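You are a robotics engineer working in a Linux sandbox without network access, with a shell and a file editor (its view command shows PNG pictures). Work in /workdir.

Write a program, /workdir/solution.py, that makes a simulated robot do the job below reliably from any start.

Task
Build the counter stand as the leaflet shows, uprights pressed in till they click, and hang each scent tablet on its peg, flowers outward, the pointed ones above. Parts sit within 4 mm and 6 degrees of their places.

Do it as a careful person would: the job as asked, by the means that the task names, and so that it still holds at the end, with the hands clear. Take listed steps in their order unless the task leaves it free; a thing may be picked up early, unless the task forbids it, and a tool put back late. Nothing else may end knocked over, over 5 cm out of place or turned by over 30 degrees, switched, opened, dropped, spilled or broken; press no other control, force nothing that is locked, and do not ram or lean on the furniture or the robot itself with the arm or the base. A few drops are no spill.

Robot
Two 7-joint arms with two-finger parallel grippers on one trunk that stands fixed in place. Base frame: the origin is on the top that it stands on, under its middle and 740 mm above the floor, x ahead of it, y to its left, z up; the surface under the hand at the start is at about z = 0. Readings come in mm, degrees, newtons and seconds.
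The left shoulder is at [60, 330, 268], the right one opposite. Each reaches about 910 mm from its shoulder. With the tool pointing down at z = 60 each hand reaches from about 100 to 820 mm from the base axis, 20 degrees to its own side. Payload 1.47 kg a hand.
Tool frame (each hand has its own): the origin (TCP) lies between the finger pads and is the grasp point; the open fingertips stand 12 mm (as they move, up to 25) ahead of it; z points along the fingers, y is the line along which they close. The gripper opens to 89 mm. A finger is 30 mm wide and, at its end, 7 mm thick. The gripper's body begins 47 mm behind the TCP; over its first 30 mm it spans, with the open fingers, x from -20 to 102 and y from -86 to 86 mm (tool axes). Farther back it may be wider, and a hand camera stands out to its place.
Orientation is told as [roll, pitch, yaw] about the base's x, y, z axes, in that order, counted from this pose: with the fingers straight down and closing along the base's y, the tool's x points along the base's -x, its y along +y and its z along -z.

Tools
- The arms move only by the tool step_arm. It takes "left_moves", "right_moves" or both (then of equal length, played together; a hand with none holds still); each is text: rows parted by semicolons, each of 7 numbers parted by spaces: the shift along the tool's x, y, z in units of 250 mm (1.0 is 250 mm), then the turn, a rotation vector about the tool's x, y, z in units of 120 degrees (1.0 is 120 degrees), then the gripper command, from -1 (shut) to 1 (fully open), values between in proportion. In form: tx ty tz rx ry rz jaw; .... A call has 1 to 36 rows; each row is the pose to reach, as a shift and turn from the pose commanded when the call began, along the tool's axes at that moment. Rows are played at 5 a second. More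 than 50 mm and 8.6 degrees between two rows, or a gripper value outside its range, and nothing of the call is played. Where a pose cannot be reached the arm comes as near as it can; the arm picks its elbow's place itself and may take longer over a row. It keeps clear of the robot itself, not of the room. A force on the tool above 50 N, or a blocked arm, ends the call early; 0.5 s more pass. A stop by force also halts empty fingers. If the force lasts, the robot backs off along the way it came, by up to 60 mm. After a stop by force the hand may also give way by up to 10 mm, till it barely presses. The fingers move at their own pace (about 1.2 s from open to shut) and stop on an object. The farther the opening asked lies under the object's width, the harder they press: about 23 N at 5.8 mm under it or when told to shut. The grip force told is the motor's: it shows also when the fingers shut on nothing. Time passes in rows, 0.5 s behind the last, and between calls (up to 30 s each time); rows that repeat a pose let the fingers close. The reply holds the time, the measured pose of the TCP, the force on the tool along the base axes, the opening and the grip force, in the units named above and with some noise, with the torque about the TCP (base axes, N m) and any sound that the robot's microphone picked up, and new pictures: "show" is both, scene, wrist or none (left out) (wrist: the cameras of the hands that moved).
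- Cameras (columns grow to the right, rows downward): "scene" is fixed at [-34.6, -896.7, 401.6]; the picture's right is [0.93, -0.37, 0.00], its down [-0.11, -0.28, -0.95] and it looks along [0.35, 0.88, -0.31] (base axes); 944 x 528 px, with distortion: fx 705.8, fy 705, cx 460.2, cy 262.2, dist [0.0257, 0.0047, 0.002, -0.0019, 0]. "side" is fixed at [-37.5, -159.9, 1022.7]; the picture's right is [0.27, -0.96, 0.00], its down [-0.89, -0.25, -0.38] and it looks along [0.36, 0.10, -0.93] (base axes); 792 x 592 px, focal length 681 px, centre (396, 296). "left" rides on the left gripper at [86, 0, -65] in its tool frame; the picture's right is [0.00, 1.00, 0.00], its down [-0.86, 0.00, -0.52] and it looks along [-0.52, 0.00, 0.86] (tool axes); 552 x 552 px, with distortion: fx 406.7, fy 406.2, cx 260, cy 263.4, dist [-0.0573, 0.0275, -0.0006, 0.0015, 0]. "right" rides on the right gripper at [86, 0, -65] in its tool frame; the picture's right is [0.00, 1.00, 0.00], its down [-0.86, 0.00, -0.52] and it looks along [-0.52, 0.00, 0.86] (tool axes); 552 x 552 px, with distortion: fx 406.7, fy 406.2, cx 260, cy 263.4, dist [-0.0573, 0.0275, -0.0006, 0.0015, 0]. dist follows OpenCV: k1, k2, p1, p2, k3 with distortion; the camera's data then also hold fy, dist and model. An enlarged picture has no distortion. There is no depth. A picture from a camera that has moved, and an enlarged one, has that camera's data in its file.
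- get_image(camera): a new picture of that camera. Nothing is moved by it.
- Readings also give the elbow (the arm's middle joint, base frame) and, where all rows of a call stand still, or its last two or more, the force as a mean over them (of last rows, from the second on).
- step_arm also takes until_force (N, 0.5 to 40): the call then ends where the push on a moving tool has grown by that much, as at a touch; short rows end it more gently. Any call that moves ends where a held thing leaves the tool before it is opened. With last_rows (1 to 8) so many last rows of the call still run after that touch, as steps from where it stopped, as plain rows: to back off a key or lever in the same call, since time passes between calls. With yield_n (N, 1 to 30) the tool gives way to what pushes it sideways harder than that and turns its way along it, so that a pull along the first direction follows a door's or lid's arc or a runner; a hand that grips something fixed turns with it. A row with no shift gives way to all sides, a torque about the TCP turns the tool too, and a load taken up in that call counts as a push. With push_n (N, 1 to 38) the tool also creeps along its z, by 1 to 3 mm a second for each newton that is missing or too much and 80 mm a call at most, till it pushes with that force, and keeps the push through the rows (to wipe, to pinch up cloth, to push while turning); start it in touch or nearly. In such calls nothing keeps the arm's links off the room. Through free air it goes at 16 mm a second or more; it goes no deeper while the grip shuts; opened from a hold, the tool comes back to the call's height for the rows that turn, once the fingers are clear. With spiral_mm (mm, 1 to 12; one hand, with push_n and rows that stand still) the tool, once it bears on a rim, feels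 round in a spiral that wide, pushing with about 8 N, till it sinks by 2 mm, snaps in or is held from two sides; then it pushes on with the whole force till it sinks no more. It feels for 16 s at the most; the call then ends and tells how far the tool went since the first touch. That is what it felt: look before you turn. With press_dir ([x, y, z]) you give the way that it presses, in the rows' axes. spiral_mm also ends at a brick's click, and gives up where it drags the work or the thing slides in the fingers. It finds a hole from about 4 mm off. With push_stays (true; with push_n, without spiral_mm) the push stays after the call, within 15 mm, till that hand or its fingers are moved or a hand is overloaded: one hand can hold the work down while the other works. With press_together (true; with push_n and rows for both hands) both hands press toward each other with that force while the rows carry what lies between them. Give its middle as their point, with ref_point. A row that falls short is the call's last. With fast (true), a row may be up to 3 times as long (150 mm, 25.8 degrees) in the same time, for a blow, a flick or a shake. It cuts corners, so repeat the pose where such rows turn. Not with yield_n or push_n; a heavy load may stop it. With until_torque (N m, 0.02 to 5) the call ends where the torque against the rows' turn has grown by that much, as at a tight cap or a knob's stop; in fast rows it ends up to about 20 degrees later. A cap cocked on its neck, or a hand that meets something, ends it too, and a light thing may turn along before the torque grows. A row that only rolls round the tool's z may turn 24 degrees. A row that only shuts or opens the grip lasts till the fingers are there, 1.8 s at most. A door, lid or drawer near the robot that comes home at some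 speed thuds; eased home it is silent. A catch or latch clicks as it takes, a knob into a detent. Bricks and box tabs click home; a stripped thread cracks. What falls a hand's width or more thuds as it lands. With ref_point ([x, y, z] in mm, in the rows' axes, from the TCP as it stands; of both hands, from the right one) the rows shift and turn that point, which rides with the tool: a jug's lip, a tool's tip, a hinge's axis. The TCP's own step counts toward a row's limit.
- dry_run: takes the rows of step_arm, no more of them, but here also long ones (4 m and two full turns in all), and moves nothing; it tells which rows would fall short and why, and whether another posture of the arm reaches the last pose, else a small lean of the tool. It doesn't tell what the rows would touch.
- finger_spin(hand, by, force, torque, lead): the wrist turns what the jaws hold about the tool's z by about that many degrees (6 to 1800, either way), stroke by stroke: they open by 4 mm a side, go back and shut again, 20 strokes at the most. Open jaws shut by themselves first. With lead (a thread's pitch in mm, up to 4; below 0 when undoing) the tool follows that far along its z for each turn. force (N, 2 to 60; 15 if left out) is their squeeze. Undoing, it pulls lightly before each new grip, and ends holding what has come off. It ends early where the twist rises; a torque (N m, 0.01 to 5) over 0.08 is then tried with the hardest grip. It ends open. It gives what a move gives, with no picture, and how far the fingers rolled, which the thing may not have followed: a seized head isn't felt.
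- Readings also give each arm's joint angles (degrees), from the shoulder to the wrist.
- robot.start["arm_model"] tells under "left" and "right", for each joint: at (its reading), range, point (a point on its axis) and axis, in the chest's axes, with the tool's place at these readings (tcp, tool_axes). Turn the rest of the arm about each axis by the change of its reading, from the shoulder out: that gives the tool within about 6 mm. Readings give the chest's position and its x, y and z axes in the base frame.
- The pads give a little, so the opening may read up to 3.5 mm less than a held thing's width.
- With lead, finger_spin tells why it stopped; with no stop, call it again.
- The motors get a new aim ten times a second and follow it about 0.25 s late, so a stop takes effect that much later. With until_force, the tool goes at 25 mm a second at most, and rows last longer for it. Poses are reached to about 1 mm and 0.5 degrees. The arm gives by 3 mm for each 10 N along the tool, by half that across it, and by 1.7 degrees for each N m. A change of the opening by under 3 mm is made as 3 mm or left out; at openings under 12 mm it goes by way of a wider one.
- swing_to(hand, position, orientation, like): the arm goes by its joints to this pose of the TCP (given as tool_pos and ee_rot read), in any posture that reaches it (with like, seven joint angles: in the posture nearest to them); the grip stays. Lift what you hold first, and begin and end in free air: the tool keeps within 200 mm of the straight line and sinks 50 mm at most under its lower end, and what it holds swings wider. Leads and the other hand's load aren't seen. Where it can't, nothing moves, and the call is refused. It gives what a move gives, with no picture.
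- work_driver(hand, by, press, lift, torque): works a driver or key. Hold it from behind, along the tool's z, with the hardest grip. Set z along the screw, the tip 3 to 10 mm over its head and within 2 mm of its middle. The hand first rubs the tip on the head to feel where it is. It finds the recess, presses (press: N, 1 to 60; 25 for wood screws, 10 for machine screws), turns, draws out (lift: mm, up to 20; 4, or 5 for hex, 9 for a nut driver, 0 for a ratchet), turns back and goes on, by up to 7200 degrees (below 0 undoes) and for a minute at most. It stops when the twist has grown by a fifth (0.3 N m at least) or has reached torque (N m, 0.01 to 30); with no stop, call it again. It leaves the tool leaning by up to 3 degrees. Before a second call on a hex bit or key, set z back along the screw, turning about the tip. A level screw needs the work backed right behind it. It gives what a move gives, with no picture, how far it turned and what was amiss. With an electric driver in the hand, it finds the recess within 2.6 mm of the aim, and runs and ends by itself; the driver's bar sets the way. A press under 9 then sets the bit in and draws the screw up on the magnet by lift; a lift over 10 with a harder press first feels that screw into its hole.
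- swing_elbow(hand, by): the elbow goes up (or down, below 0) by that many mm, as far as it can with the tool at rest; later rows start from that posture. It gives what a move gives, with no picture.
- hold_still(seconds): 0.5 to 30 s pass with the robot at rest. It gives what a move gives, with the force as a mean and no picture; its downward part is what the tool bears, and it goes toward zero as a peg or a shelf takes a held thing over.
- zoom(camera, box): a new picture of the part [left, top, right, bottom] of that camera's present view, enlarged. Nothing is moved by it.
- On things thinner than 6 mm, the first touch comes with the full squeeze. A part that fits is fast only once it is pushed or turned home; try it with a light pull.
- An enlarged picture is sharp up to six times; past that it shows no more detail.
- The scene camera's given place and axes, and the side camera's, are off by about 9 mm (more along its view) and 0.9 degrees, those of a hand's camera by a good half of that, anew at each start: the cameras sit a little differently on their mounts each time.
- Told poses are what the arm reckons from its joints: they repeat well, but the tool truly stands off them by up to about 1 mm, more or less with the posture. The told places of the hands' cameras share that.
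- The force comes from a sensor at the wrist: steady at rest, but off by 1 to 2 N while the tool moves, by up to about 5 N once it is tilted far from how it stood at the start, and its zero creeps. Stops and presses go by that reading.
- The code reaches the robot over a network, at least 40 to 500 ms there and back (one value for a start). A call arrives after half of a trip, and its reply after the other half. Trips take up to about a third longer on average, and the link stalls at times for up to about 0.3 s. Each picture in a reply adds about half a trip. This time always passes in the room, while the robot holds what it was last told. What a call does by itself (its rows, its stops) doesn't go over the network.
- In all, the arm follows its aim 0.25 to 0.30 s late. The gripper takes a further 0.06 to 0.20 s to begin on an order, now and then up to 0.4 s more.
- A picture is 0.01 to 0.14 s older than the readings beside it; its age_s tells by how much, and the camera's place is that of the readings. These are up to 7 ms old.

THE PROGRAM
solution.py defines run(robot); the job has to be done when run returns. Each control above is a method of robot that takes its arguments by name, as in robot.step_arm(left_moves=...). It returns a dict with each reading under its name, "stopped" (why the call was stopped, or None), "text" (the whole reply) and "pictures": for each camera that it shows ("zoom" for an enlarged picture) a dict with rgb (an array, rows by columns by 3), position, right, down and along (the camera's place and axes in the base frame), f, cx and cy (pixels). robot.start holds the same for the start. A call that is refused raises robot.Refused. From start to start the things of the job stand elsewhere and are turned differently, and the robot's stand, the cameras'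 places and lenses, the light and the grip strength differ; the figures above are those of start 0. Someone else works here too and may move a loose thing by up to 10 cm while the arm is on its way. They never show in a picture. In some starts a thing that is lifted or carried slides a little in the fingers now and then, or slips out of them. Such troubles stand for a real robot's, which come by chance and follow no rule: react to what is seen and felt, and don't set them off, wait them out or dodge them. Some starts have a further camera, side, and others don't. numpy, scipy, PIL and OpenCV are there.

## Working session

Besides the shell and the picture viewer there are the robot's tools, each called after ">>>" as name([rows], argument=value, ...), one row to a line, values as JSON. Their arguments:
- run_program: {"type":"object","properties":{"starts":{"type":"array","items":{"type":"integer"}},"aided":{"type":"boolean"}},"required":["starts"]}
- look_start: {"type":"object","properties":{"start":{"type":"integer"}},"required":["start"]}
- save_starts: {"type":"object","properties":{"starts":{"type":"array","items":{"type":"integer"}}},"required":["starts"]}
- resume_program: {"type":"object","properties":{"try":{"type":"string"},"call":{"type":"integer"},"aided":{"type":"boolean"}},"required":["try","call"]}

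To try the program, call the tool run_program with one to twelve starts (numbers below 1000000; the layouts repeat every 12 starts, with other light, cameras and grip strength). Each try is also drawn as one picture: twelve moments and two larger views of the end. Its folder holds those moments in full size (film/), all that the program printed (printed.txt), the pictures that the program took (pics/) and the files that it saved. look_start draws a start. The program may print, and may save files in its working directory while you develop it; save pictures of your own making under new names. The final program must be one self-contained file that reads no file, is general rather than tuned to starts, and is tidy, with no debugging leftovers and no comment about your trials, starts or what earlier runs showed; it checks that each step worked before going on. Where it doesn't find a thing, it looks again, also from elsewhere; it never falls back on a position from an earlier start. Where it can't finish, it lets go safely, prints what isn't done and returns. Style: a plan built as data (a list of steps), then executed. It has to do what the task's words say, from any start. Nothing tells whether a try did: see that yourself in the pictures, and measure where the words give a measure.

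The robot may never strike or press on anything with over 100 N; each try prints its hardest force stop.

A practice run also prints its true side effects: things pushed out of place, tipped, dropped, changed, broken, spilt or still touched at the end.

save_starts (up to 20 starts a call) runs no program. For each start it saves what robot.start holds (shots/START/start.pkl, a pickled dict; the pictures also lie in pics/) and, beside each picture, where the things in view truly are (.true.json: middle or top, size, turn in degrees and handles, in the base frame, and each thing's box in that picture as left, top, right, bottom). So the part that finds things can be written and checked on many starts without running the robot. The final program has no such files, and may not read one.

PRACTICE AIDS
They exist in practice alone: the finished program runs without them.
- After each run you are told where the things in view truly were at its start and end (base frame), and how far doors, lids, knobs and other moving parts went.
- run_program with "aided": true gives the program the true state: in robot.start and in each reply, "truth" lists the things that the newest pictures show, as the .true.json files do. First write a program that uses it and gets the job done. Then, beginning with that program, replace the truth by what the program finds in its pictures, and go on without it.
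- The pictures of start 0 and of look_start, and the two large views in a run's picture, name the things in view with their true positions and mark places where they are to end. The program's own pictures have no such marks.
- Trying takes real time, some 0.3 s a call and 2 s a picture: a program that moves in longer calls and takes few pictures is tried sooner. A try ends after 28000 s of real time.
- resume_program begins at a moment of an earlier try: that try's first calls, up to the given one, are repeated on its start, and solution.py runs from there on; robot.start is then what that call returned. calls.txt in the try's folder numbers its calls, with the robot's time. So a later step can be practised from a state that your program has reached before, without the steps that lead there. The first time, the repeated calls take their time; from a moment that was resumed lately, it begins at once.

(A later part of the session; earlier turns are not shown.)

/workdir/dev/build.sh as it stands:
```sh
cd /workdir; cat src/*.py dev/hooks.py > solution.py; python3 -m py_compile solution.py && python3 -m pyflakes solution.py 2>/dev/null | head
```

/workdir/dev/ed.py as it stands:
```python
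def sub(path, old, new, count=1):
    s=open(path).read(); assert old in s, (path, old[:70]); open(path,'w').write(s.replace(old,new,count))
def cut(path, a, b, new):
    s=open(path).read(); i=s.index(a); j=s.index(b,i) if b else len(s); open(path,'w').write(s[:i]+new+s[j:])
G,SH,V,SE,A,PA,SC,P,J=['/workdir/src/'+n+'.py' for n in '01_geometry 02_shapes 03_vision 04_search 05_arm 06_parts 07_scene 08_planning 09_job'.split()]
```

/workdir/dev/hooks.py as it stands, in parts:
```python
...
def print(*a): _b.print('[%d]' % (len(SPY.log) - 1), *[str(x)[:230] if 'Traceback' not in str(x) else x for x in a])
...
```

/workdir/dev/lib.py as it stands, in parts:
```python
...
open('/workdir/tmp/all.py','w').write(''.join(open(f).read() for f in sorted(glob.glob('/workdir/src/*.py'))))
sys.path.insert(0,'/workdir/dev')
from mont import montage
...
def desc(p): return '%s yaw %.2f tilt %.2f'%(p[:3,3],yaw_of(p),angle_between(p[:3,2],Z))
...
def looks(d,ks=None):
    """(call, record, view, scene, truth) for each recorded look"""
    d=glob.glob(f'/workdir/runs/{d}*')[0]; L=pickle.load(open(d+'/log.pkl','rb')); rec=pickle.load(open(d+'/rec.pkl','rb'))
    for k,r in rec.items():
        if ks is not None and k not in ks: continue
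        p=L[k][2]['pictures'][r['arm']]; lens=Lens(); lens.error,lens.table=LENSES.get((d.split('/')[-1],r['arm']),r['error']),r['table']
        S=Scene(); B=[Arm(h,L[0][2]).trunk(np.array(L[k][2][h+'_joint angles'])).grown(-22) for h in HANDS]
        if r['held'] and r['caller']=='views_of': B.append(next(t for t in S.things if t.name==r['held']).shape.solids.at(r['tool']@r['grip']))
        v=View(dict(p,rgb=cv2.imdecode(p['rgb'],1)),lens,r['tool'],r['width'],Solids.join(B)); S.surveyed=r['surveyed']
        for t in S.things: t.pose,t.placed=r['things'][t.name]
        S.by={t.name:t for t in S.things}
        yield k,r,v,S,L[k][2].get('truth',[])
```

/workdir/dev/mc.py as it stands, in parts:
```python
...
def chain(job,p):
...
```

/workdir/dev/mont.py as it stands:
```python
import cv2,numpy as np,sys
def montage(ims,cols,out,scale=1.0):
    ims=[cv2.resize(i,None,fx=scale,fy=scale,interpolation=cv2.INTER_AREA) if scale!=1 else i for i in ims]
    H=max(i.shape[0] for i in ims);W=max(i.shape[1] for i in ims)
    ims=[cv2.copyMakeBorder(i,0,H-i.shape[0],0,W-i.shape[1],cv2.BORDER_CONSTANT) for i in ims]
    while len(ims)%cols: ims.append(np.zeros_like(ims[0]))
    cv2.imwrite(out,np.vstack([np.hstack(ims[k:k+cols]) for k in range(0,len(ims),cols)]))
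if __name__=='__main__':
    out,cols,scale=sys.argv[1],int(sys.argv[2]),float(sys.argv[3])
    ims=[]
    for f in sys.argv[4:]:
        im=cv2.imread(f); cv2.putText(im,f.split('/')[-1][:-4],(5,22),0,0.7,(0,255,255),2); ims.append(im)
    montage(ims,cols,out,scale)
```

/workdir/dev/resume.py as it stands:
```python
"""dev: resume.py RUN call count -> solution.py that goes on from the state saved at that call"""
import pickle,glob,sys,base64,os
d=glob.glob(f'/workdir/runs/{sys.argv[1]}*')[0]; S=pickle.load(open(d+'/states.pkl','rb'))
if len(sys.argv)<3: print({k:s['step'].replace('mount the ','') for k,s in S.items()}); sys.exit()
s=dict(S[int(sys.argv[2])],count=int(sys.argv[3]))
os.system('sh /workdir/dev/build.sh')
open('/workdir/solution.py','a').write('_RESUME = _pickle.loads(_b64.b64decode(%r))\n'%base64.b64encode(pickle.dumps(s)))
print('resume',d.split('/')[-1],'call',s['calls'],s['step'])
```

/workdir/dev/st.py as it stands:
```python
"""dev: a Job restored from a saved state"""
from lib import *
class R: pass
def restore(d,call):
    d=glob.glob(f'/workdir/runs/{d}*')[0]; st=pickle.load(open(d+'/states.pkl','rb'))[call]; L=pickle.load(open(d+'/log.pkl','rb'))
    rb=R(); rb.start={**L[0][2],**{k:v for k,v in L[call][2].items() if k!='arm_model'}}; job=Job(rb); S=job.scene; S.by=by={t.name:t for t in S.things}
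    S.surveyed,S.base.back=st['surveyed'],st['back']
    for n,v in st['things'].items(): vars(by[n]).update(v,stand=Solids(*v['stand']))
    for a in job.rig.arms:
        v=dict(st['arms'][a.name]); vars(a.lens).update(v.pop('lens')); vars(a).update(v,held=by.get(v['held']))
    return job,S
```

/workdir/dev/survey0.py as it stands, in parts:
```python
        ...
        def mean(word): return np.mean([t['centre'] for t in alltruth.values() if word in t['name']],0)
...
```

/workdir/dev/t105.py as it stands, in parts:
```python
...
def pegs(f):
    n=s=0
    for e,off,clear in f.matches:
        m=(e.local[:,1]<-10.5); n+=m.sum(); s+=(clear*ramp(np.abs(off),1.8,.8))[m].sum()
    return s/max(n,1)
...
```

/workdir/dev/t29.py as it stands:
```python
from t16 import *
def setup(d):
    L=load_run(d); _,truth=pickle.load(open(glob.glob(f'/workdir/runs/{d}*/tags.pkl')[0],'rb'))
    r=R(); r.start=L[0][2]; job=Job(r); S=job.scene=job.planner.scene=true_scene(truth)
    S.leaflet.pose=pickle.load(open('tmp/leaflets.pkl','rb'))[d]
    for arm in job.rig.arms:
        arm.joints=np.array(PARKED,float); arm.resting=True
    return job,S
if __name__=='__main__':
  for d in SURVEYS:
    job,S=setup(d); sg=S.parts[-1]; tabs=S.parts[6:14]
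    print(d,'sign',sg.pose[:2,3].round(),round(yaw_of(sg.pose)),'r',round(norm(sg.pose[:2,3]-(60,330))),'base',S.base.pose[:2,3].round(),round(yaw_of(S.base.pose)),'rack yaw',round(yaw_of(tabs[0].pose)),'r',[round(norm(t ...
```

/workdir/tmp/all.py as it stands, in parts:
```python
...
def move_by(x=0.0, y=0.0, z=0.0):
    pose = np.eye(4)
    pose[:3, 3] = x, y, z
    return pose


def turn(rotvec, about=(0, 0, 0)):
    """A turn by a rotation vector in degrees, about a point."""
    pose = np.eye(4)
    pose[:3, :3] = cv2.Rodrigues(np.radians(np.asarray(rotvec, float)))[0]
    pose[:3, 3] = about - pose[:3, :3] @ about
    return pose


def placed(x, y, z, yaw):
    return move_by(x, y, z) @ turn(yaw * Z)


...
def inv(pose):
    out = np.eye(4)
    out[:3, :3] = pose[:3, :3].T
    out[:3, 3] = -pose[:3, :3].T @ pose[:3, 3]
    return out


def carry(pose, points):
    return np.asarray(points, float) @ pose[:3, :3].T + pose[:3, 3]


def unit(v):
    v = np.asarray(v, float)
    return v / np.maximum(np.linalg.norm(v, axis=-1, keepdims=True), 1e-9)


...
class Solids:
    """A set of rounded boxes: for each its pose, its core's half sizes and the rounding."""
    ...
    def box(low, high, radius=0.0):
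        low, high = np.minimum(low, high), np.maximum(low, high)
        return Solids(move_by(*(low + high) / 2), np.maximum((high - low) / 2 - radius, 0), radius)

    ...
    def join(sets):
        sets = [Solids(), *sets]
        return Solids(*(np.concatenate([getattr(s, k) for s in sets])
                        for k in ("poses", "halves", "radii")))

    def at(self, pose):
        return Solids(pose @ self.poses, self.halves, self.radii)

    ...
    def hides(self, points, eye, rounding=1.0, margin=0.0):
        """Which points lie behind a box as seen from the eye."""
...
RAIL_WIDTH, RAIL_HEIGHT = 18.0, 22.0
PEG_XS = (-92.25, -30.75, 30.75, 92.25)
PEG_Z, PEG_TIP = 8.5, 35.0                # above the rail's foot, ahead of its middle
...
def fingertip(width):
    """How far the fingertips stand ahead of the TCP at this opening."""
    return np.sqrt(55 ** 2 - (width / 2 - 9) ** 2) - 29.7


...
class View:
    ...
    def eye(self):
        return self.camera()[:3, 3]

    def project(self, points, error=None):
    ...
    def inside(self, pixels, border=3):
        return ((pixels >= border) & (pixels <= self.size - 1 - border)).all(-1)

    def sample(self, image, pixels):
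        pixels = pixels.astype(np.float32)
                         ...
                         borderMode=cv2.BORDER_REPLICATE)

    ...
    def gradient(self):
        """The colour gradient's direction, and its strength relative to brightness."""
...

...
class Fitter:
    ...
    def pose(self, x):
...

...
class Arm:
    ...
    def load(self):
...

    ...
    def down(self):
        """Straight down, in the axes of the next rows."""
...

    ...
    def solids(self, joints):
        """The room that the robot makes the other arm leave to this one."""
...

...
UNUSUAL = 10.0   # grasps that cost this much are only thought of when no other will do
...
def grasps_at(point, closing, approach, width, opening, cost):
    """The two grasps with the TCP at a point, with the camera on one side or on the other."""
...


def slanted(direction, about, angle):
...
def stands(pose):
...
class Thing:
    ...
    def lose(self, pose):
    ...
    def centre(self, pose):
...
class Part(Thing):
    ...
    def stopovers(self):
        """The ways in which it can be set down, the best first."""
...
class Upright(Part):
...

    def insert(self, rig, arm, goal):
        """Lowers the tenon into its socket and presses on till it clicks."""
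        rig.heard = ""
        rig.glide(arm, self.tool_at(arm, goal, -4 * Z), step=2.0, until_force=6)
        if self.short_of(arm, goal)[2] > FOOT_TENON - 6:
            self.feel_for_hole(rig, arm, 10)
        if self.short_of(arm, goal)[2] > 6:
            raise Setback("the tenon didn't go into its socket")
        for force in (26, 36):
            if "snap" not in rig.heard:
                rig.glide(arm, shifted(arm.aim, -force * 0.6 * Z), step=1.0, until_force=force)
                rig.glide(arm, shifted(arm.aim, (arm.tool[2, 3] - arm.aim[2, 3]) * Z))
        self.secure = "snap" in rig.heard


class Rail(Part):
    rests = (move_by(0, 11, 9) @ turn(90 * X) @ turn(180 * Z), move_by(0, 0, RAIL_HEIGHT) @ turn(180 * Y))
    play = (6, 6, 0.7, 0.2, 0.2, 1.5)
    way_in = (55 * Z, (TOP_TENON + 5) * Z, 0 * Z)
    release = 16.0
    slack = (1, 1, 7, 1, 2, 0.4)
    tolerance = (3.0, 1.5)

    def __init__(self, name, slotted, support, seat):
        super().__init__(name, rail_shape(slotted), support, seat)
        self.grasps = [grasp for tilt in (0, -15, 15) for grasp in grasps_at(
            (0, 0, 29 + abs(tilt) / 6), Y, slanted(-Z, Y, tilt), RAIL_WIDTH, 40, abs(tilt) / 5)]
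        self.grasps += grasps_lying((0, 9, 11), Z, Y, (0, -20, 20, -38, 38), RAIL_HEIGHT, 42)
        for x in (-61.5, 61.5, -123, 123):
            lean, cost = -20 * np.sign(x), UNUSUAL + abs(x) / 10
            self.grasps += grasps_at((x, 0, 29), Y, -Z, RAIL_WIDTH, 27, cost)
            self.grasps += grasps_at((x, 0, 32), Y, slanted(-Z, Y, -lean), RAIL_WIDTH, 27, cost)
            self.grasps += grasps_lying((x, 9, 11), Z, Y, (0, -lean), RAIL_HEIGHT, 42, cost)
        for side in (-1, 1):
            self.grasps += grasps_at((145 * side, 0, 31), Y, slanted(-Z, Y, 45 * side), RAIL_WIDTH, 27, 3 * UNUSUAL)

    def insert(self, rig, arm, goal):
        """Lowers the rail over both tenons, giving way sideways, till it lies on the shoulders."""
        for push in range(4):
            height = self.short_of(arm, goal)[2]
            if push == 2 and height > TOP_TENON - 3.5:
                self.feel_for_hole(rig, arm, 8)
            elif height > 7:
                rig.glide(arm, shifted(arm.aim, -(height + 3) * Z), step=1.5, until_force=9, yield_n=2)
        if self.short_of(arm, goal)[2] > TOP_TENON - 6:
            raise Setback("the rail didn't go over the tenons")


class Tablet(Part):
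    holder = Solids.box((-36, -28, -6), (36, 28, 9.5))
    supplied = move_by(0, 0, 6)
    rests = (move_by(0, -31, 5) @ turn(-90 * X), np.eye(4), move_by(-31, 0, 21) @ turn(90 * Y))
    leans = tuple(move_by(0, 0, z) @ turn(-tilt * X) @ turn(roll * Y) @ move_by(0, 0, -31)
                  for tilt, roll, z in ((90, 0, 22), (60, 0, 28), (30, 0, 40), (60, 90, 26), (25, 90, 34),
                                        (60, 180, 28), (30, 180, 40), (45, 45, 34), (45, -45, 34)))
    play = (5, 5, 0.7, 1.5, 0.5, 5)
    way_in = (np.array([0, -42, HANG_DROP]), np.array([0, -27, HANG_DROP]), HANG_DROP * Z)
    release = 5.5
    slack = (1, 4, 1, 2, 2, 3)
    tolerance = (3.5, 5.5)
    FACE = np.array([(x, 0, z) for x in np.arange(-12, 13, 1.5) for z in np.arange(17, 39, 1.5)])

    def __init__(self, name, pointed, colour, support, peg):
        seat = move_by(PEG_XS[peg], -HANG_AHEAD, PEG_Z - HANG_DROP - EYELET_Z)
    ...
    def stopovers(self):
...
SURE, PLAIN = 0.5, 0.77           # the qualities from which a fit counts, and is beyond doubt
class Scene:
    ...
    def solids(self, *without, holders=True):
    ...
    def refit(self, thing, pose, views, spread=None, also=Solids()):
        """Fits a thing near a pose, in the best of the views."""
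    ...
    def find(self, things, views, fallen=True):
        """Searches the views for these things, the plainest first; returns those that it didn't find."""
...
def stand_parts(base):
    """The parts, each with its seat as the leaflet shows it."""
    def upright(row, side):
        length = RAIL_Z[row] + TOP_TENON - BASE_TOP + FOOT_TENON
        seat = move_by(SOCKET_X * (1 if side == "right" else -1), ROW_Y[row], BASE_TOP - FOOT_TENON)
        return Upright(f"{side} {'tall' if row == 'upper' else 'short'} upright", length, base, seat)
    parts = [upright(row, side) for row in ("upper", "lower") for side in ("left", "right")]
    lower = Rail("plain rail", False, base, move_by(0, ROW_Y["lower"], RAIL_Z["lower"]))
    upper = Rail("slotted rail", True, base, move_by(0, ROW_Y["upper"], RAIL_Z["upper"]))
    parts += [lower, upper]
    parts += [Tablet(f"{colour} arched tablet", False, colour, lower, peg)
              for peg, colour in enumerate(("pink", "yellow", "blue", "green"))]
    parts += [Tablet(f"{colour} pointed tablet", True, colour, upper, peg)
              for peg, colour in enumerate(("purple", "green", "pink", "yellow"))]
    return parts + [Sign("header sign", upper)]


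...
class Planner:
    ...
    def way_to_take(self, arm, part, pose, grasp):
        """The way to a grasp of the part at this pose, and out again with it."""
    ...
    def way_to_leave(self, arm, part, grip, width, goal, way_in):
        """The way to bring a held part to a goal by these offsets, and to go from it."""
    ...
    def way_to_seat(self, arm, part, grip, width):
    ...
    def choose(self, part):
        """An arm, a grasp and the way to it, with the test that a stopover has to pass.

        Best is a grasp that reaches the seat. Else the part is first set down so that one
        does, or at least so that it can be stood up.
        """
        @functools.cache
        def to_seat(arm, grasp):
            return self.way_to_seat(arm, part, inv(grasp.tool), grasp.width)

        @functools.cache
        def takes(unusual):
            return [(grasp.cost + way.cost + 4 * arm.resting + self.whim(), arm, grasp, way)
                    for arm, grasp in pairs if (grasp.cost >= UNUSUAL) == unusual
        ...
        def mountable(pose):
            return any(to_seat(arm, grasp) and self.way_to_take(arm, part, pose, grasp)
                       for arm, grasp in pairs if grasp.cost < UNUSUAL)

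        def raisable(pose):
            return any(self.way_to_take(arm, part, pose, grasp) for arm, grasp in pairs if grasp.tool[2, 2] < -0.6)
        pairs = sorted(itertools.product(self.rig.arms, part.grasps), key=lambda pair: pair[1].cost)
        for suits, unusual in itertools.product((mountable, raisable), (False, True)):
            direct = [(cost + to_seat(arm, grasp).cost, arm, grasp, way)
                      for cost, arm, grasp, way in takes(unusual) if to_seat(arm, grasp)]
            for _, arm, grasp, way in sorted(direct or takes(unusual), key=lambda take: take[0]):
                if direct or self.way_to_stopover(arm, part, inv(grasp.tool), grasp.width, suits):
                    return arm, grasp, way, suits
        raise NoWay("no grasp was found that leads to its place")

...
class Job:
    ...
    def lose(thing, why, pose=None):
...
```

```bash
cd /workdir && export OMP_NUM_THREADS=1; cat > dev/t106.py <<'EOF'
# peg height from the parallax of the pegs
from lib import *
ACROSS=np.arange(-12,12.1,.5); HS=np.arange(3.5,18.6,1.0)
def peg_height(self,pose,views,others):
    total=np.zeros((len(HS),len(ACROSS))); tans=[]
    grid=np.array([[[(dx,y,z) for dx in ACROSS] for z in HS] for y in range(-15,-30,-3)],float)
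    for view,x in itertools.product(views,PEG_XS):
        points=carry(pose,grid+x*X); pixels=view.project(points)
        core=points[::2,7,8:-8:4].reshape(-1,3)
        if view.inside(pixels[:,7,8:-8]).all() and not Solids.join([others,view.blinds,Solids.box((-150,-9,0),(150,9,22)).at(pose)]).hides(core,view.eye,margin=1).any():
            prof=np.log(np.mean([view.sample(view.smooth,p) for p in pixels],0)+12)
            slope=(np.gradient(prof,axis=1)**2).sum(-1)
            total+=slope/slope[7].sum(); e=carry(inv(pose),view.eye); tans.append((x-e[0])/(e[2]-11))
    s=cv2.GaussianBlur(total,(0,1),4).max(1)
    return HS[s.argmax()],np.log((s[10]+.01)/(s[5]+.01)),len(tans),np.ptp(tans) if tans else 0
if __name__=='__main__':
  runs=sorted(glob.glob('/workdir/runs/0[23][0-9]_*'))[::-1][int(sys.argv[1]):64:2]
  for d in runs:
    try: rec=pickle.load(open(d+'/rec.pkl','rb'))
    except Exception: continue
    name=d.split('/')[-1]; ks=[k for k,r in rec.items() if r['caller']=='sight_part' and 'rail' in r['part'] or 'rail' in (r['held'] or '')]
    for k,r,v,S,_ in looks(name,ks):
        p=S.by[r['held'] or r['part']]; pose=r['tool']@r['grip'] if r['held'] else p.pose
        if pose is None or not stands(pose): continue
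        if not r['held']:
            f=S.refit(p,pose,[v]); pose=f.pose
            if f.quality<SURE: continue
        print(name,k,p.name[:5],'hand' if r['held'] else 'far' if v.eye[2]-pose[2,3]>170 else 'near','%.0f'%pose[2,3],*np.round(peg_height(p,pose,[v],S.solids(p,holders=False)),2),flush=True)
EOF
(python3 dev/t106.py 0 > tmp/o1.txt &  python3 dev/t106.py 1 > tmp/o2.txt; wait); cat tmp/o1.txt tmp/o2.txt > tmp/o3.txt; wc -l tmp/o3.txt; for w in far near hand; do echo $w; grep " $w " tmp/o3.txt | sort -k7 -g -r | head -12; grep " $w " tmp/o3.txt | sort -k7 -g | awk '{a[NR]=$7} END{print "n",NR,"median",a[int(NR/2)],"p90",a[int(NR*.9)]}'; done
```

```text
507 tmp/o3.txt
far
033_start183 194 plain far 0 14.5 0.26 4.0 0.85
033_start183 181 plain far -0 16.5 0.25 4.0 0.85
029_start174 157 slott far 1 17.5 0.12 3.0 0.57
025_start157 162 slott far -1 13.5 0.11 4.0 0.81
024_start150 169 slott far 0 14.5 0.06 3.0 0.57
024_start149 162 slott far -1 12.5 0.06 3.0 0.54
025_start152 160 slott far -1 11.5 0.05 3.0 0.54
021_start129 22 slott far -0 12.5 0.05 3.0 0.56
033_start183 213 plain far 109 13.5 0.04 3.0 0.61
028_start161 162 slott far 1 11.5 0.04 3.0 0.55
023_start142 159 slott far -0 11.5 0.04 3.0 0.58
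020_start128 160 slott far 1 11.5 0.03 3.0 0.54
n 125 median -0.07 p90 0.02
near
033_start183 183 plain near 0 15.5 0.59 3.0 1.7
033_start183 196 plain near 0 15.5 0.42 2.0 1.15
033_start183 241 plain near 107 13.5 0.27 2.0 1.08
026_start156 15 plain near 1 16.5 0.07 1.0 0.0
023_start137 164 slott near 1 13.5 0.07 2.0 1.09
026_start156 13 plain near 1 18.5 0.06 2.0 0.54
020_start133 162 slott near 1 3.5 0.06 2.0 1.02
023_start136 160 slott near 1 18.5 0.03 1.0 0.0
020_start135 164 slott near -0 11.5 0.03 2.0 1.18
023_start139 183 slott near 1 13.5 0.02 2.0 1.06
025_start155 143 plain near 1 18.5 0.0 1.0 0.0
023_start140 163 slott near 0 11.5 -0.0 3.0 1.12
n 127 median -0.29 p90 -0.01
hand
033_start183 224 plain hand 127 10.5 0.7 1.0 0.0
023_start141 173 slott hand 211 13.5 0.12 1.0 0.0
028_start166 186 slott hand 211 14.5 0.11 1.0 0.0
025_start157 173 slott hand 212 12.5 0.11 1.0 0.0
023_start136 167 slott hand 351 13.5 0.1 1.0 0.0
028_start162 167 slott hand 211 12.5 0.09 1.0 0.0
024_start147 172 slott hand 212 12.5 0.08 1.0 0.0
028_start165 188 slott hand 211 3.5 0.07 1.0 0.0
033_start186 165 slott hand 211 15.5 0.06 1.0 0.0
029_start174 149 plain hand 127 5.5 0.06 1.0 0.0
028_start163 167 slott hand 212 3.5 0.06 1.0 0.0
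025_start157 170 slott hand 352 17.5 0.06 1.0 0.0
n 255 median -0.05 p90 0.02
```

```bash
cd /workdir && export OMP_NUM_THREADS=1; cat > dev/t107.py <<'EOF'
# collects peg profiles:  tmp/pegs_N.pkl
from lib import *
ACROSS=np.arange(-14,14.1,.5)
def profiles(pose,view,others):
    out=[]
    grid=np.array([[[(dx,y,z) for dx in ACROSS] for z in (8.5,13.5)] for y in range(-13,-33,-2)],float)
    for x in PEG_XS:
        points=carry(pose,grid+x*X); pixels=view.project(points)
        core=points[::3,:,14:-14:4].reshape(-1,3)
        if view.inside(pixels[:,:,14:-14]).all() and not Solids.join([others,view.blinds,Solids.box((-150,-9,0),(150,9,22)).at(pose)]).hides(core,view.eye,margin=1).any():
            out.append(np.array([view.sample(view.smooth,p) for p in pixels]))
    return out
runs=sorted(glob.glob('/workdir/runs/0[23][0-9]_*'))[::-1][int(sys.argv[1]):64:2]; R=[]
for d in runs:
    try: rec=pickle.load(open(d+'/rec.pkl','rb'))
    except Exception: continue
    name=d.split('/')[-1]; K=sorted(rec); ks=[k for k,r in rec.items() if r['caller']=='sight_part' and 'rail' in r['part']]
    for k,r,v,S,_ in looks(name,ks):
        p=S.by[r['part']]; pose=p.pose
        if pose is None or not stands(pose): continue
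        i=K.index(k); others=S.solids(p,holders=False)
        if rec[K[i-1]]['caller']=='views_of' and rec[K[i-1]]['things'][p.name][0] is None and r['surveyed']:
            V=[l[2] for l in looks(name,K[i-3:i])]
            R.append((name,k,p.name[:5],'search',[q for w in V for q in profiles(pose,w,others)]))
        f=S.refit(p,pose,[v]); pose=f.pose
        if f.quality<SURE: continue
        R.append((name,k,p.name[:5],'far' if v.eye[2]-pose[2,3]>170 else 'near',profiles(pose,v,others)))
pickle.dump(R,open('tmp/pegs_%s.pkl'%sys.argv[1],'wb'))
EOF
(python3 dev/t107.py 0 &  python3 dev/t107.py 1 ; wait); cat > dev/t108.py <<'EOF'
import pickle,numpy as np,cv2
R=pickle.load(open('tmp/pegs_0.pkl','rb'))+pickle.load(open('tmp/pegs_1.pkl','rb'))
flip=lambda r:r[0]=='033_start183' and r[1]>170 and r[2]=='plain'
rows=[]
for r in [r for r in R if flip(r)]+R[::9]:
    t=[np.hstack([p[:,0],np.zeros((10,2,3)),p[:,1]]) for p in r[4][:4]]
    if not t: continue
    t+= [t[0]*0]*(4-len(t)); im=cv2.resize(np.vstack(t),None,fx=2,fy=3,interpolation=0).astype(np.uint8)[...,::-1].copy(); cv2.putText(im,r[0][-3:]+r[2][0]+r[3][0]+'F'*flip(r),(2,12),0,.4,(0,0,255),1); rows.append(np.pad(im,((3,3),(3,3),(0,0)),constant_values=255))
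while len(rows)%6: rows.append(rows[0]*0)
cv2.imwrite('tmp/a.png',np.vstack([np.hstack(rows[i:i+6]) for i in range(0,len(rows),6)]))
EOF
python3 dev/t108.py
```

```text
(no output)
```

View /workdir/tmp/a.png

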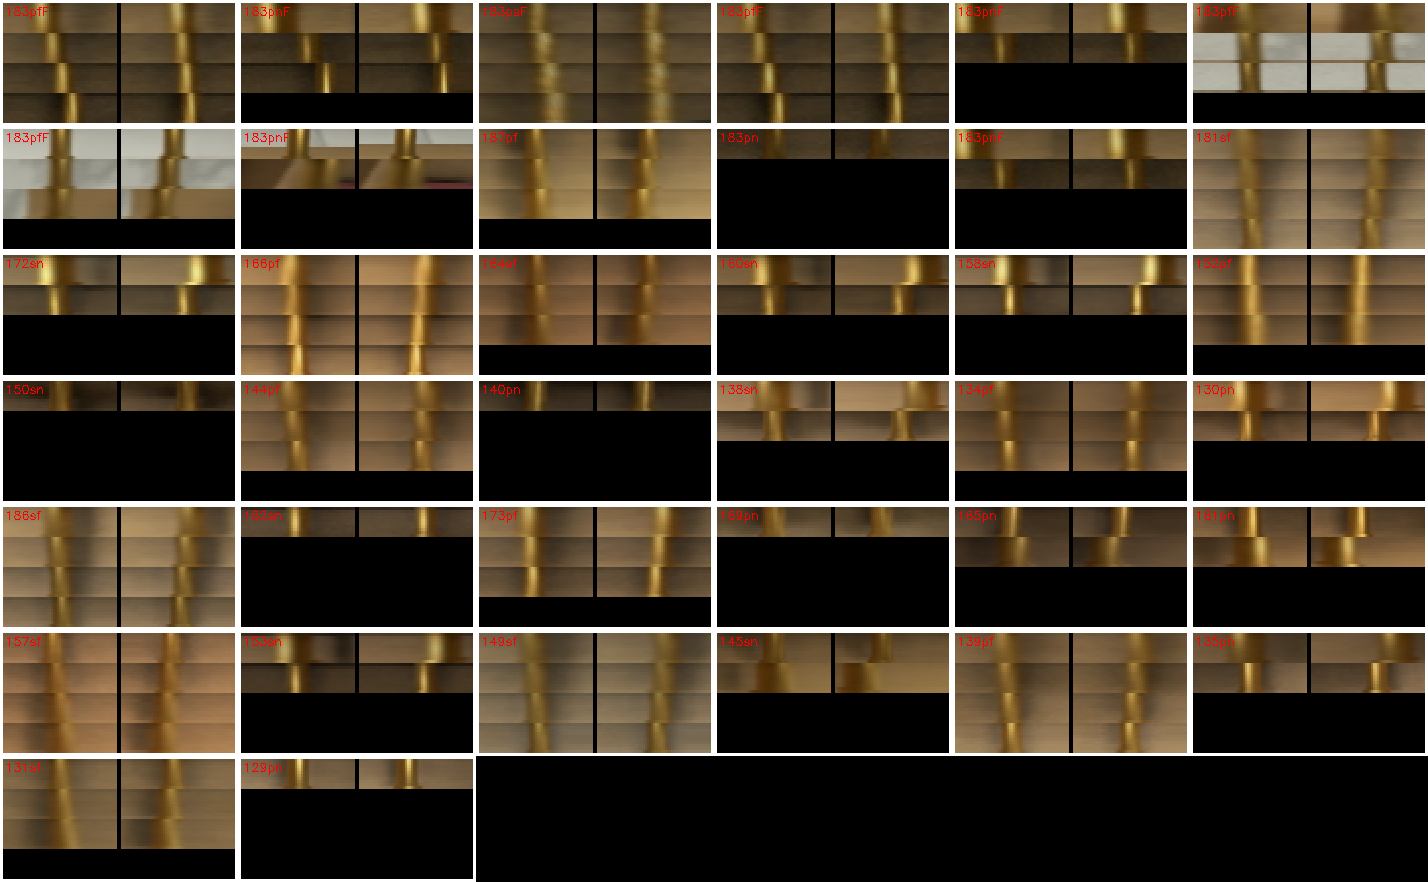

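```bash
cd /workdir && cat > dev/t109.py <<'EOF'
import pickle,numpy as np,cv2
np.set_printoptions(precision=2,suppress=True,linewidth=200)
R=pickle.load(open('tmp/pegs_0.pkl','rb'))+pickle.load(open('tmp/pegs_1.pkl','rb'))
flip=lambda r:r[0]=='033_start183' and r[1]>170 and r[2]=='plain'
def measure(P,mode,sig):
    total=np.zeros((2,57))
    for p in P:
        c=p[:8].mean(0)+6
        y=np.log(c[...,1]/c[...,2]) if mode==0 else np.log((c[...,0]+c[...,1])/c[...,2]) if mode==1 else (c[...,0]+c[...,1])/2-c[...,2]
        y=np.clip(y-np.median(y,1,keepdims=True),0,None)**2
        total+=y/y.sum(1,keepdims=True)
    s=cv2.GaussianBlur(total,(0,1),sig).max(1)
    return np.log((s[1]+1e-3)/(s[0]+1e-3))
for mode in (0,1):
  for sig in (1.5,3):
    print('mode',mode,'sig',sig)
    for kind in ('search','far','near'):
        rs=[r for r in R if r[3]==kind and len(r[4])>1]
        m=np.array([measure(r[4],mode,sig) for r in rs]); f=np.array([flip(r) for r in rs])
        print('  ',kind,len(rs),'flipped',m[f],'upright top',np.sort(m[~f])[::-1][:6],'median %.2f'%np.median(m[~f]))
EOF
python3 dev/t109.py
```

```text
mode 0 sig 1.5
   search 7 flipped [0.24] upright top [-0.24 -0.29 -0.31 -0.45 -0.48 -0.5 ] median -0.38
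   far 125 flipped [ 0.5   0.44 -0.27 -0.36] upright top [ 0.2   0.07  0.01 -0.   -0.01 -0.03] median -0.20
   near 85 flipped [0.31 0.63 0.63] upright top [-0.27 -0.38 -0.39 -0.4  -0.41 -0.41] median -0.51
mode 0 sig 3
   search 7 flipped [0.1] upright top [-0.17 -0.19 -0.26 -0.37 -0.41 -0.46] median -0.31
   far 125 flipped [ 0.33  0.28 -0.15 -0.22] upright top [ 0.06  0.01 -0.03 -0.03 -0.03 -0.04] median -0.11
   near 85 flipped [0.53 0.6  0.61] upright top [-0.2  -0.32 -0.36 -0.39 -0.42 -0.44] median -0.53
mode 1 sig 1.5
   search 7 flipped [0.25] upright top [-0.26 -0.3  -0.3  -0.45 -0.48 -0.48] median -0.38
   far 125 flipped [ 0.48  0.45 -0.28 -0.38] upright top [ 0.2   0.07  0.01  0.01 -0.02 -0.03] median -0.21
   near 85 flipped [0.27 0.62 0.59] upright top [-0.31 -0.4  -0.4  -0.41 -0.41 -0.43] median -0.52
mode 1 sig 3
   search 7 flipped [0.09] upright top [-0.19 -0.2  -0.26 -0.37 -0.42 -0.48] median -0.32
   far 125 flipped [ 0.31  0.27 -0.14 -0.23] upright top [ 0.06  0.02 -0.03 -0.03 -0.04 -0.04] median -0.12
   near 85 flipped [0.52 0.6  0.57] upright top [-0.22 -0.32 -0.37 -0.41 -0.44 -0.45] median -0.54
```

```bash
cd /workdir && export OMP_NUM_THREADS=1 && cat > tmp/e.py <<'EOF'
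import sys; sys.path.insert(0,'/workdir/dev')
from ed import *
sub(PA,'''    tolerance = (3.0, 1.5)

''','''    tolerance = (3.0, 1.5)
    PEG_STRIPS = np.array([[[(x, y, z) for x in np.arange(-14, 14.1, 0.5)] for z in (PEG_Z, RAIL_HEIGHT - PEG_Z)]
                           for y in range(-13, -29, -2)])   # across a peg, upright and upside down

''')
sub(PA,'''RAIL_WIDTH, 27, 3 * UNUSUAL)

''','''RAIL_WIDTH, 27, 3 * UNUSUAL)
        span = 2 * PEG_XS[2] + 6
        for tip, approach in (((0, -20.5, 9), (0, 1, 1)), ((0, -20.5, 13), (0, 1, -1))):   # to roll it by its pegs
            self.grasps += grasps_at(tip - fingertip(span) * unit(approach), X, unit(approach), span, 84, 4 * UNUSUAL)

    def overturned(self, pose, views, others):
        """Above 0 where the views' yellow pegs line up better at the height that they have upside down."""
        lined_up = np.full(self.PEG_STRIPS.shape[1:3], 1e-3)
        others = Solids.join([others, Solids.box((-150, -9, 0), (150, 9, RAIL_HEIGHT)).at(pose)])
        for view, x in itertools.product(views, PEG_XS):
            points = carry(pose, self.PEG_STRIPS + x * X)
            core = points[::3, :, 14:-14:4].reshape(-1, 3)
            hidden = Solids.join([others, view.blinds]).hides(core, view.eye, margin=1)
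            if view.inside(view.project(core)).all() and not hidden.any():
                colours = np.mean([view.sample(view.smooth, pixels) for pixels in view.project(points)], 0) + 6
                yellow = np.log(colours[..., 1] / colours[..., 2])
                yellow = np.maximum(yellow - np.median(yellow, 1, keepdims=True), 1e-3) ** 2
                lined_up += yellow / yellow.sum(1, keepdims=True)
        upright, upside_down = cv2.GaussianBlur(lined_up, (0, 1), 2).max(1)
        return np.log(upside_down / upright)

    def oriented(self, pose, views, others):
        """A rail that may have fallen is told from one on its head by the height of its pegs."""
        doubtful = self.last_seen is not None and abs(pose[2, 2]) > 0.9 and self.centre(pose)[2] < 45
        if doubtful and self.overturned(pose, views, others) > (0.2 if len(views) == 1 else 0):
            return pose @ turn(180 * Y, self.shape.centre)
        return pose

''')
EOF
python3 tmp/e.py && cat > dev/t110.py <<'EOF'
from st import *
job,S=restore('033_start183',167); p=S.by['plain rail']; p.lose(p.pose if p.pose is not None else move_by(224,-11,0))
for ks in ([153,156,158],[172,176,178],[187,189,191]):
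    V=[l[2] for l in looks('033_start183',ks)]; t=time.process_time()
    print(S.find([p],V),desc(p.pose),p.overturned(p.pose,V,S.solids(p)),time.process_time()-t)
for k,r,v,_,_ in looks('033_start183',[194,196]):
    f=S.refit(p,p.pose,[v]); print(k,desc(f.pose),f.score,p.overturned(f.pose,[v],S.solids(p)))
EOF
python3 dev/t110.py; (python3 dev/mc.py r1 0 8 > tmp/o1.txt & python3 dev/mc.py r1 8 8 > tmp/o2.txt; wait); cat tmp/o1.txt tmp/o2.txt
```

```text
[] [224.91 -11.41   0.25] yaw -120.95 tilt 0.02 -0.45224706768967443 5.608697675
[] [284.2  -46.1   -0.14] yaw 64.19 tilt 0.09 0.0 5.733288749999999
[] [283.4  -45.92  22.95] yaw -115.78 tilt 179.27 -0.16877928375213727 5.553475069999999
194 [283.93 -46.    23.66] yaw -115.82 tilt 178.26 0.8606042274449256 -0.26561841891965826
196 [283.68 -46.15  23.16] yaw -115.78 tilt 178.96 0.8552267451705575 -0.6351469060423153
r1 0 start22 slotted rail [372.  75.  35.] gap 3 NONE 0s
r1 1 start17 slotted rail [453.  14.  11.] gap 7 NONE 0s
r1 2 start22 plain rail [175.  68.  11.] gap 31 r53 lie r9 ok 7s
r1 3 start21 plain rail [392. -42.  35.] gap 3 NONE 0s
r1 4 start20 slotted rail [460.  54.  11.] gap 2 NONE 0s
r1 5 start20 slotted rail [409.  91.  35.] gap 3 NONE 0s
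r1 6 start17 slotted rail [338. -20.  35.] gap 2 NONE 0s
r1 7 start23 slotted rail [399.  44.  35.] gap 3 NONE 3s
r1 8 start20 plain rail [284. 109.  11.] gap 7 l53 lie l21 ok 8s
r1 9 start17 slotted rail [387.  18.  35.] gap 3 NONE 0s
r1 10 start21 slotted rail [598. 167.  11.] gap 40 l53 lie l7 ok 5s
r1 11 start12 plain rail [311. -66.  35.] gap 3 NONE 0s
r1 12 start19 plain rail [333. -30.  35.] gap 3 NONE 0s
r1 13 start22 slotted rail [413. 111.  35.] gap 3 NONE 0s
r1 14 start12 slotted rail [400. -33.  35.] gap 3 NONE 0s
r1 15 start23 slotted rail [348.  41.  35.] gap 3 NONE 0s
```

```bash
cd /workdir && export OMP_NUM_THREADS=1 && cat > tmp/e.py <<'EOF'
import sys; sys.path.insert(0,'/workdir/dev')
from ed import *
cut(PA,'''        for view, x in itertools.product(views, PEG_XS):
            points = carry(pose, self.PEG_STRIPS''','''                yellow = np.log(''','''        for view, x in itertools.product(views, PEG_XS):
            blinds = Solids.join([others, view.blinds])
            strips = [view.project(strip) for strip in carry(pose, self.PEG_STRIPS + x * X)
                      if view.inside(view.project(core := strip[:, 14:-14:4].reshape(-1, 3))).all()
                      and not blinds.hides(core, view.eye, margin=1).any()]
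            if len(strips) > 2:
                colours = np.mean([view.sample(view.smooth, pixels) for pixels in strips], 0) + 6
''')
sub(PA,'for y in range(-13, -29, -2)]) ','for y in range(-13, -33, -2)]) ')
sub(PA,'''span, 84, 4 * UNUSUAL)
''','''span, 84, 4 * UNUSUAL)
        for x, tilt in ((0, 0), (0, -30), (0, 30), (-61.5, 20), (61.5, -20)):   # to carry it upside down
            self.grasps += grasps_at((x, 0, -7 - abs(tilt) / 6), Y, slanted(Z, Y, tilt), RAIL_WIDTH, 30, 5 * UNUSUAL)
''')
cut(P,'''        def raisable(pose):''','''            direct = [''','''        def open_from(side):
            return lambda pose: any(self.way_to_take(arm, part, pose, grasp)
                                    for arm, grasp in pairs if grasp.tool[:3, 2] @ side < -0.6)
        pairs = sorted(itertools.product(self.rig.arms, part.grasps), key=lambda pair: pair[1].cost)
        for suits, unusual in itertools.product((mountable, open_from(Z), open_from(-Y)), (False, True)):
''')
sub(P,'''        does, or at least so that it can be stood up.
''','''        does, or at least so that its top, or else its front, can be got at.
''')
EOF
python3 tmp/e.py; python3 dev/t110.py;  cat > dev/t111.py <<'EOF'
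from st import *
from mc import chain
job,S=restore('033_start183',183); p=S.by['plain rail']; p.pose=placed(283.4,-45.9,0,64.2)@turn(180*Y,p.shape.centre); t=time.process_time()
print(chain(job,p),time.process_time()-t)
EOF
python3 dev/t111.py; (python3 dev/mc.py r1 0 8 > tmp/o1.txt & python3 dev/mc.py r1 8 8 > tmp/o2.txt; wait); cat tmp/o1.txt tmp/o2.txt
```

```text
[] [224.91 -11.41   0.25] yaw -120.95 tilt 0.02 -0.3277775266133278 5.760845447
[] [284.05 -46.22  21.87] yaw -115.78 tilt 179.62 -0.2736858341172141 5.925543846999999
[] [283.59 -46.14   0.38] yaw 64.18 tilt 0.03 -0.04055149740932979 5.767268713
194 [283.27 -47.11  22.31] yaw -115.81 tilt 179.98 0.8058860058398079 -0.38485593244662114
196 [283.01 -47.7   22.37] yaw -115.77 tilt 179.97 0.729049707700395 -0.6793243548113292
['l59', 'lie', 'r53', 'lie', 'r22', 'ok'] 79.61125894999999
r1 0 start22 slotted rail [372.  75.  35.] gap 3 NONE 0s
r1 1 start17 slotted rail [453.  14.  11.] gap 7 NONE 0s
r1 2 start22 plain rail [175.  68.  11.] gap 31 r53 lie r9 ok 15s
r1 3 start21 plain rail [392. -42.  35.] gap 3 r61 lie r53 lie r22 ok 54s
r1 4 start20 slotted rail [460.  54.  11.] gap 2 r61 lie r53 lie r8 ok 45s
r1 5 start20 slotted rail [409.  91.  35.] gap 3 NONE 0s
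r1 6 start17 slotted rail [338. -20.  35.] gap 2 NONE 0s
r1 7 start23 slotted rail [399.  44.  35.] gap 3 l52 lie l7 ok 4s
r1 8 start20 plain rail [284. 109.  11.] gap 7 l53 lie l21 ok 6s
r1 9 start17 slotted rail [387.  18.  35.] gap 3 NONE 0s
r1 10 start21 slotted rail [598. 167.  11.] gap 40 l53 lie l7 ok 12s
r1 11 start12 plain rail [311. -66.  35.] gap 3 l58 lie l53 lie l10 ok 52s
r1 12 start19 plain rail [333. -30.  35.] gap 3 r57 lie r53 lie r53 lie r53 lie LOOP 168s
r1 13 start22 slotted rail [413. 111.  35.] gap 3 NONE 0s
r1 14 start12 slotted rail [400. -33.  35.] gap 3 NONE 0s
r1 15 start23 slotted rail [348.  41.  35.] gap 3 NONE 0s
```

```bash
cd /workdir && export OMP_NUM_THREADS=1 && cat > tmp/e.py <<'EOF'
import sys; sys.path.insert(0,'/workdir/dev')
from ed import *
cut(PA,'''        doubtful = self.last_seen''','''    def insert(self, rig, arm, goal):
        """Lowers the rail''','''        if self.last_seen is None or abs(pose[2, 2]) < 0.9 or self.centre(pose)[2] > 45:
            return pose
        needed = 0.2 if len(views) == 1 else 0.15 * pose[2, 2] * self.last_seen[2, 2]
        return pose @ turn(180 * Y, self.shape.centre) if self.overturned(pose, views, others) > needed else pose

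''')
EOF
python3 tmp/e.py; cat > dev/t112.py <<'EOF'
from st import *
job,S=restore('033_start183',183); p=S.by['plain rail']; pl=job.planner
for i in (52,53,54,55):
  g=p.grasps[i]
  for a in job.rig.arms:
    out=[]
    for rest in p.stopovers():
        pose=placed(200,0,0,-90)@rest; p.pose=None
        out.append((bool(pl.way_to_take(a,p,pose,g)),bool(pl.way_to_leave(a,p,inv(g.tool),g.width,pose,[pose[2,:3]*z for z in (50,8,0)]))))
    print(i,a.name,g.tool[:3,2],out,bool(pl.way_to_seat(a,p,inv(g.tool),g.width)))
EOF
python3 dev/t112.py; python3 dev/resume.py 033_start183 167 1
```

```text
52 left [0.   0.71 0.71] [(False, False), (True, True), (False, False)] False
52 right [0.   0.71 0.71] [(False, False), (True, True), (False, False)] False
53 left [0.   0.71 0.71] [(False, False), (False, False), (False, False)] False
53 right [0.   0.71 0.71] [(False, False), (False, False), (False, False)] False
54 left [ 0.    0.71 -0.71] [(False, False), (False, False), (False, False)] True
54 right [ 0.    0.71 -0.71] [(False, False), (False, False), (False, False)] True
55 left [ 0.    0.71 -0.71] [(False, False), (False, False), (False, False)] True
55 right [ 0.    0.71 -0.71] [(False, False), (False, False), (False, False)] True
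resume 033_start183 call 167 mount the plain rail
```

```bash
cd /workdir && python3 dev/resume.py 033_start183 167 3
```

```text
resume 033_start183 call 167 mount the plain rail
```

>>> resume_program(try="033_start183", call=167)

```text
start 183: the program ran to its end; ended at 810 s after 147 calls; force stops 0; side effects: none; picture: runs/034_start183/film.png
truly, at the start (base frame, mm): marble stand base middle [414.0, -17.0, 12.0], turned -96.0 degrees; plain peg rail middle [222.0, -10.0, 11.0], turned -120.0 degrees; arched scent tablet middle [345.0, -352.0, 37.0], turned -105.0 degrees; arched scent tablet middle [260.0, -258.0, 37.0], turned -105.0 degrees; arched scent tablet middle [414.0, -300.0, 37.0], turned -105.0 degrees; arched scent tablet middle [293.0, -338.0, 37.0], turned -105.0 degrees; slotted peg rail middle [559.0, 169.0, 11.0], turned 102.0 degrees; pointed scent tablet middle [242.0, -324.0, 37.0], turned -105.0 degrees; pointed scent tablet middle [396.0, -366.0, 37.0], turned -105.0 degrees; pointed scent tablet middle [311.0, -272.0, 37.0], turned -105.0 degrees; pointed scent tablet middle [363.0, -286.0, 37.0], turned -105.0 degrees; header sign middle [276.0, 276.0, 31.0], turned -87.0 degrees; short upright middle [378.0, 277.0, 65.0], turned -100.0 degrees; short upright middle [369.0, 222.0, 65.0], turned -100.0 degrees; tall upright middle [428.0, 269.0, 107.0], turned -100.0 degrees; tall upright middle [418.0, 214.0, 107.0], turned -100.0 degrees
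truly, at the end (base frame, mm): marble stand base middle [414.0, -17.0, 12.0], turned -96.0 degrees; plain peg rail middle [389.0, -14.0, 113.0], turned -96.0 degrees; arched scent tablet middle [393.0, 79.0, 90.0], turned -96.0 degrees; arched scent tablet middle [260.0, -258.0, 37.0], turned -105.0 degrees; arched scent tablet middle [414.0, -300.0, 37.0], turned -105.0 degrees; arched scent tablet middle [293.0, -338.0, 37.0], turned -105.0 degrees; slotted peg rail middle [443.0, -19.0, 197.0], turned -96.0 degrees; pointed scent tablet middle [242.0, -324.0, 37.0], turned -105.0 degrees; pointed scent tablet middle [396.0, -366.0, 37.0], turned -105.0 degrees; pointed scent tablet middle [311.0, -272.0, 37.0], turned -105.0 degrees; pointed scent tablet middle [363.0, -286.0, 37.0], turned -105.0 degrees; header sign middle [276.0, 276.0, 31.0], turned -87.0 degrees; short upright middle [388.0, -153.0, 65.0], turned -94.0 degrees; short upright middle [416.0, 122.0, 65.0], turned -93.0 degrees; tall upright middle [442.0, -158.0, 107.0], turned -93.0 degrees; tall upright middle [470.0, 116.0, 107.0], turned -133.0 degrees
[1] the plain rail has slipped from the fingers
[13] mount the plain rail: it stands otherwise than was planned for
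[53] mount the plain rail: no clear way was found for the arm
[54] mount the plain rail: no clear way was found for the arm
[58] mount the plain rail: it sits otherwise than was planned for
[147] The stand is built and the tablets are hung.
[147] robot time 809.7 cpu 108
```

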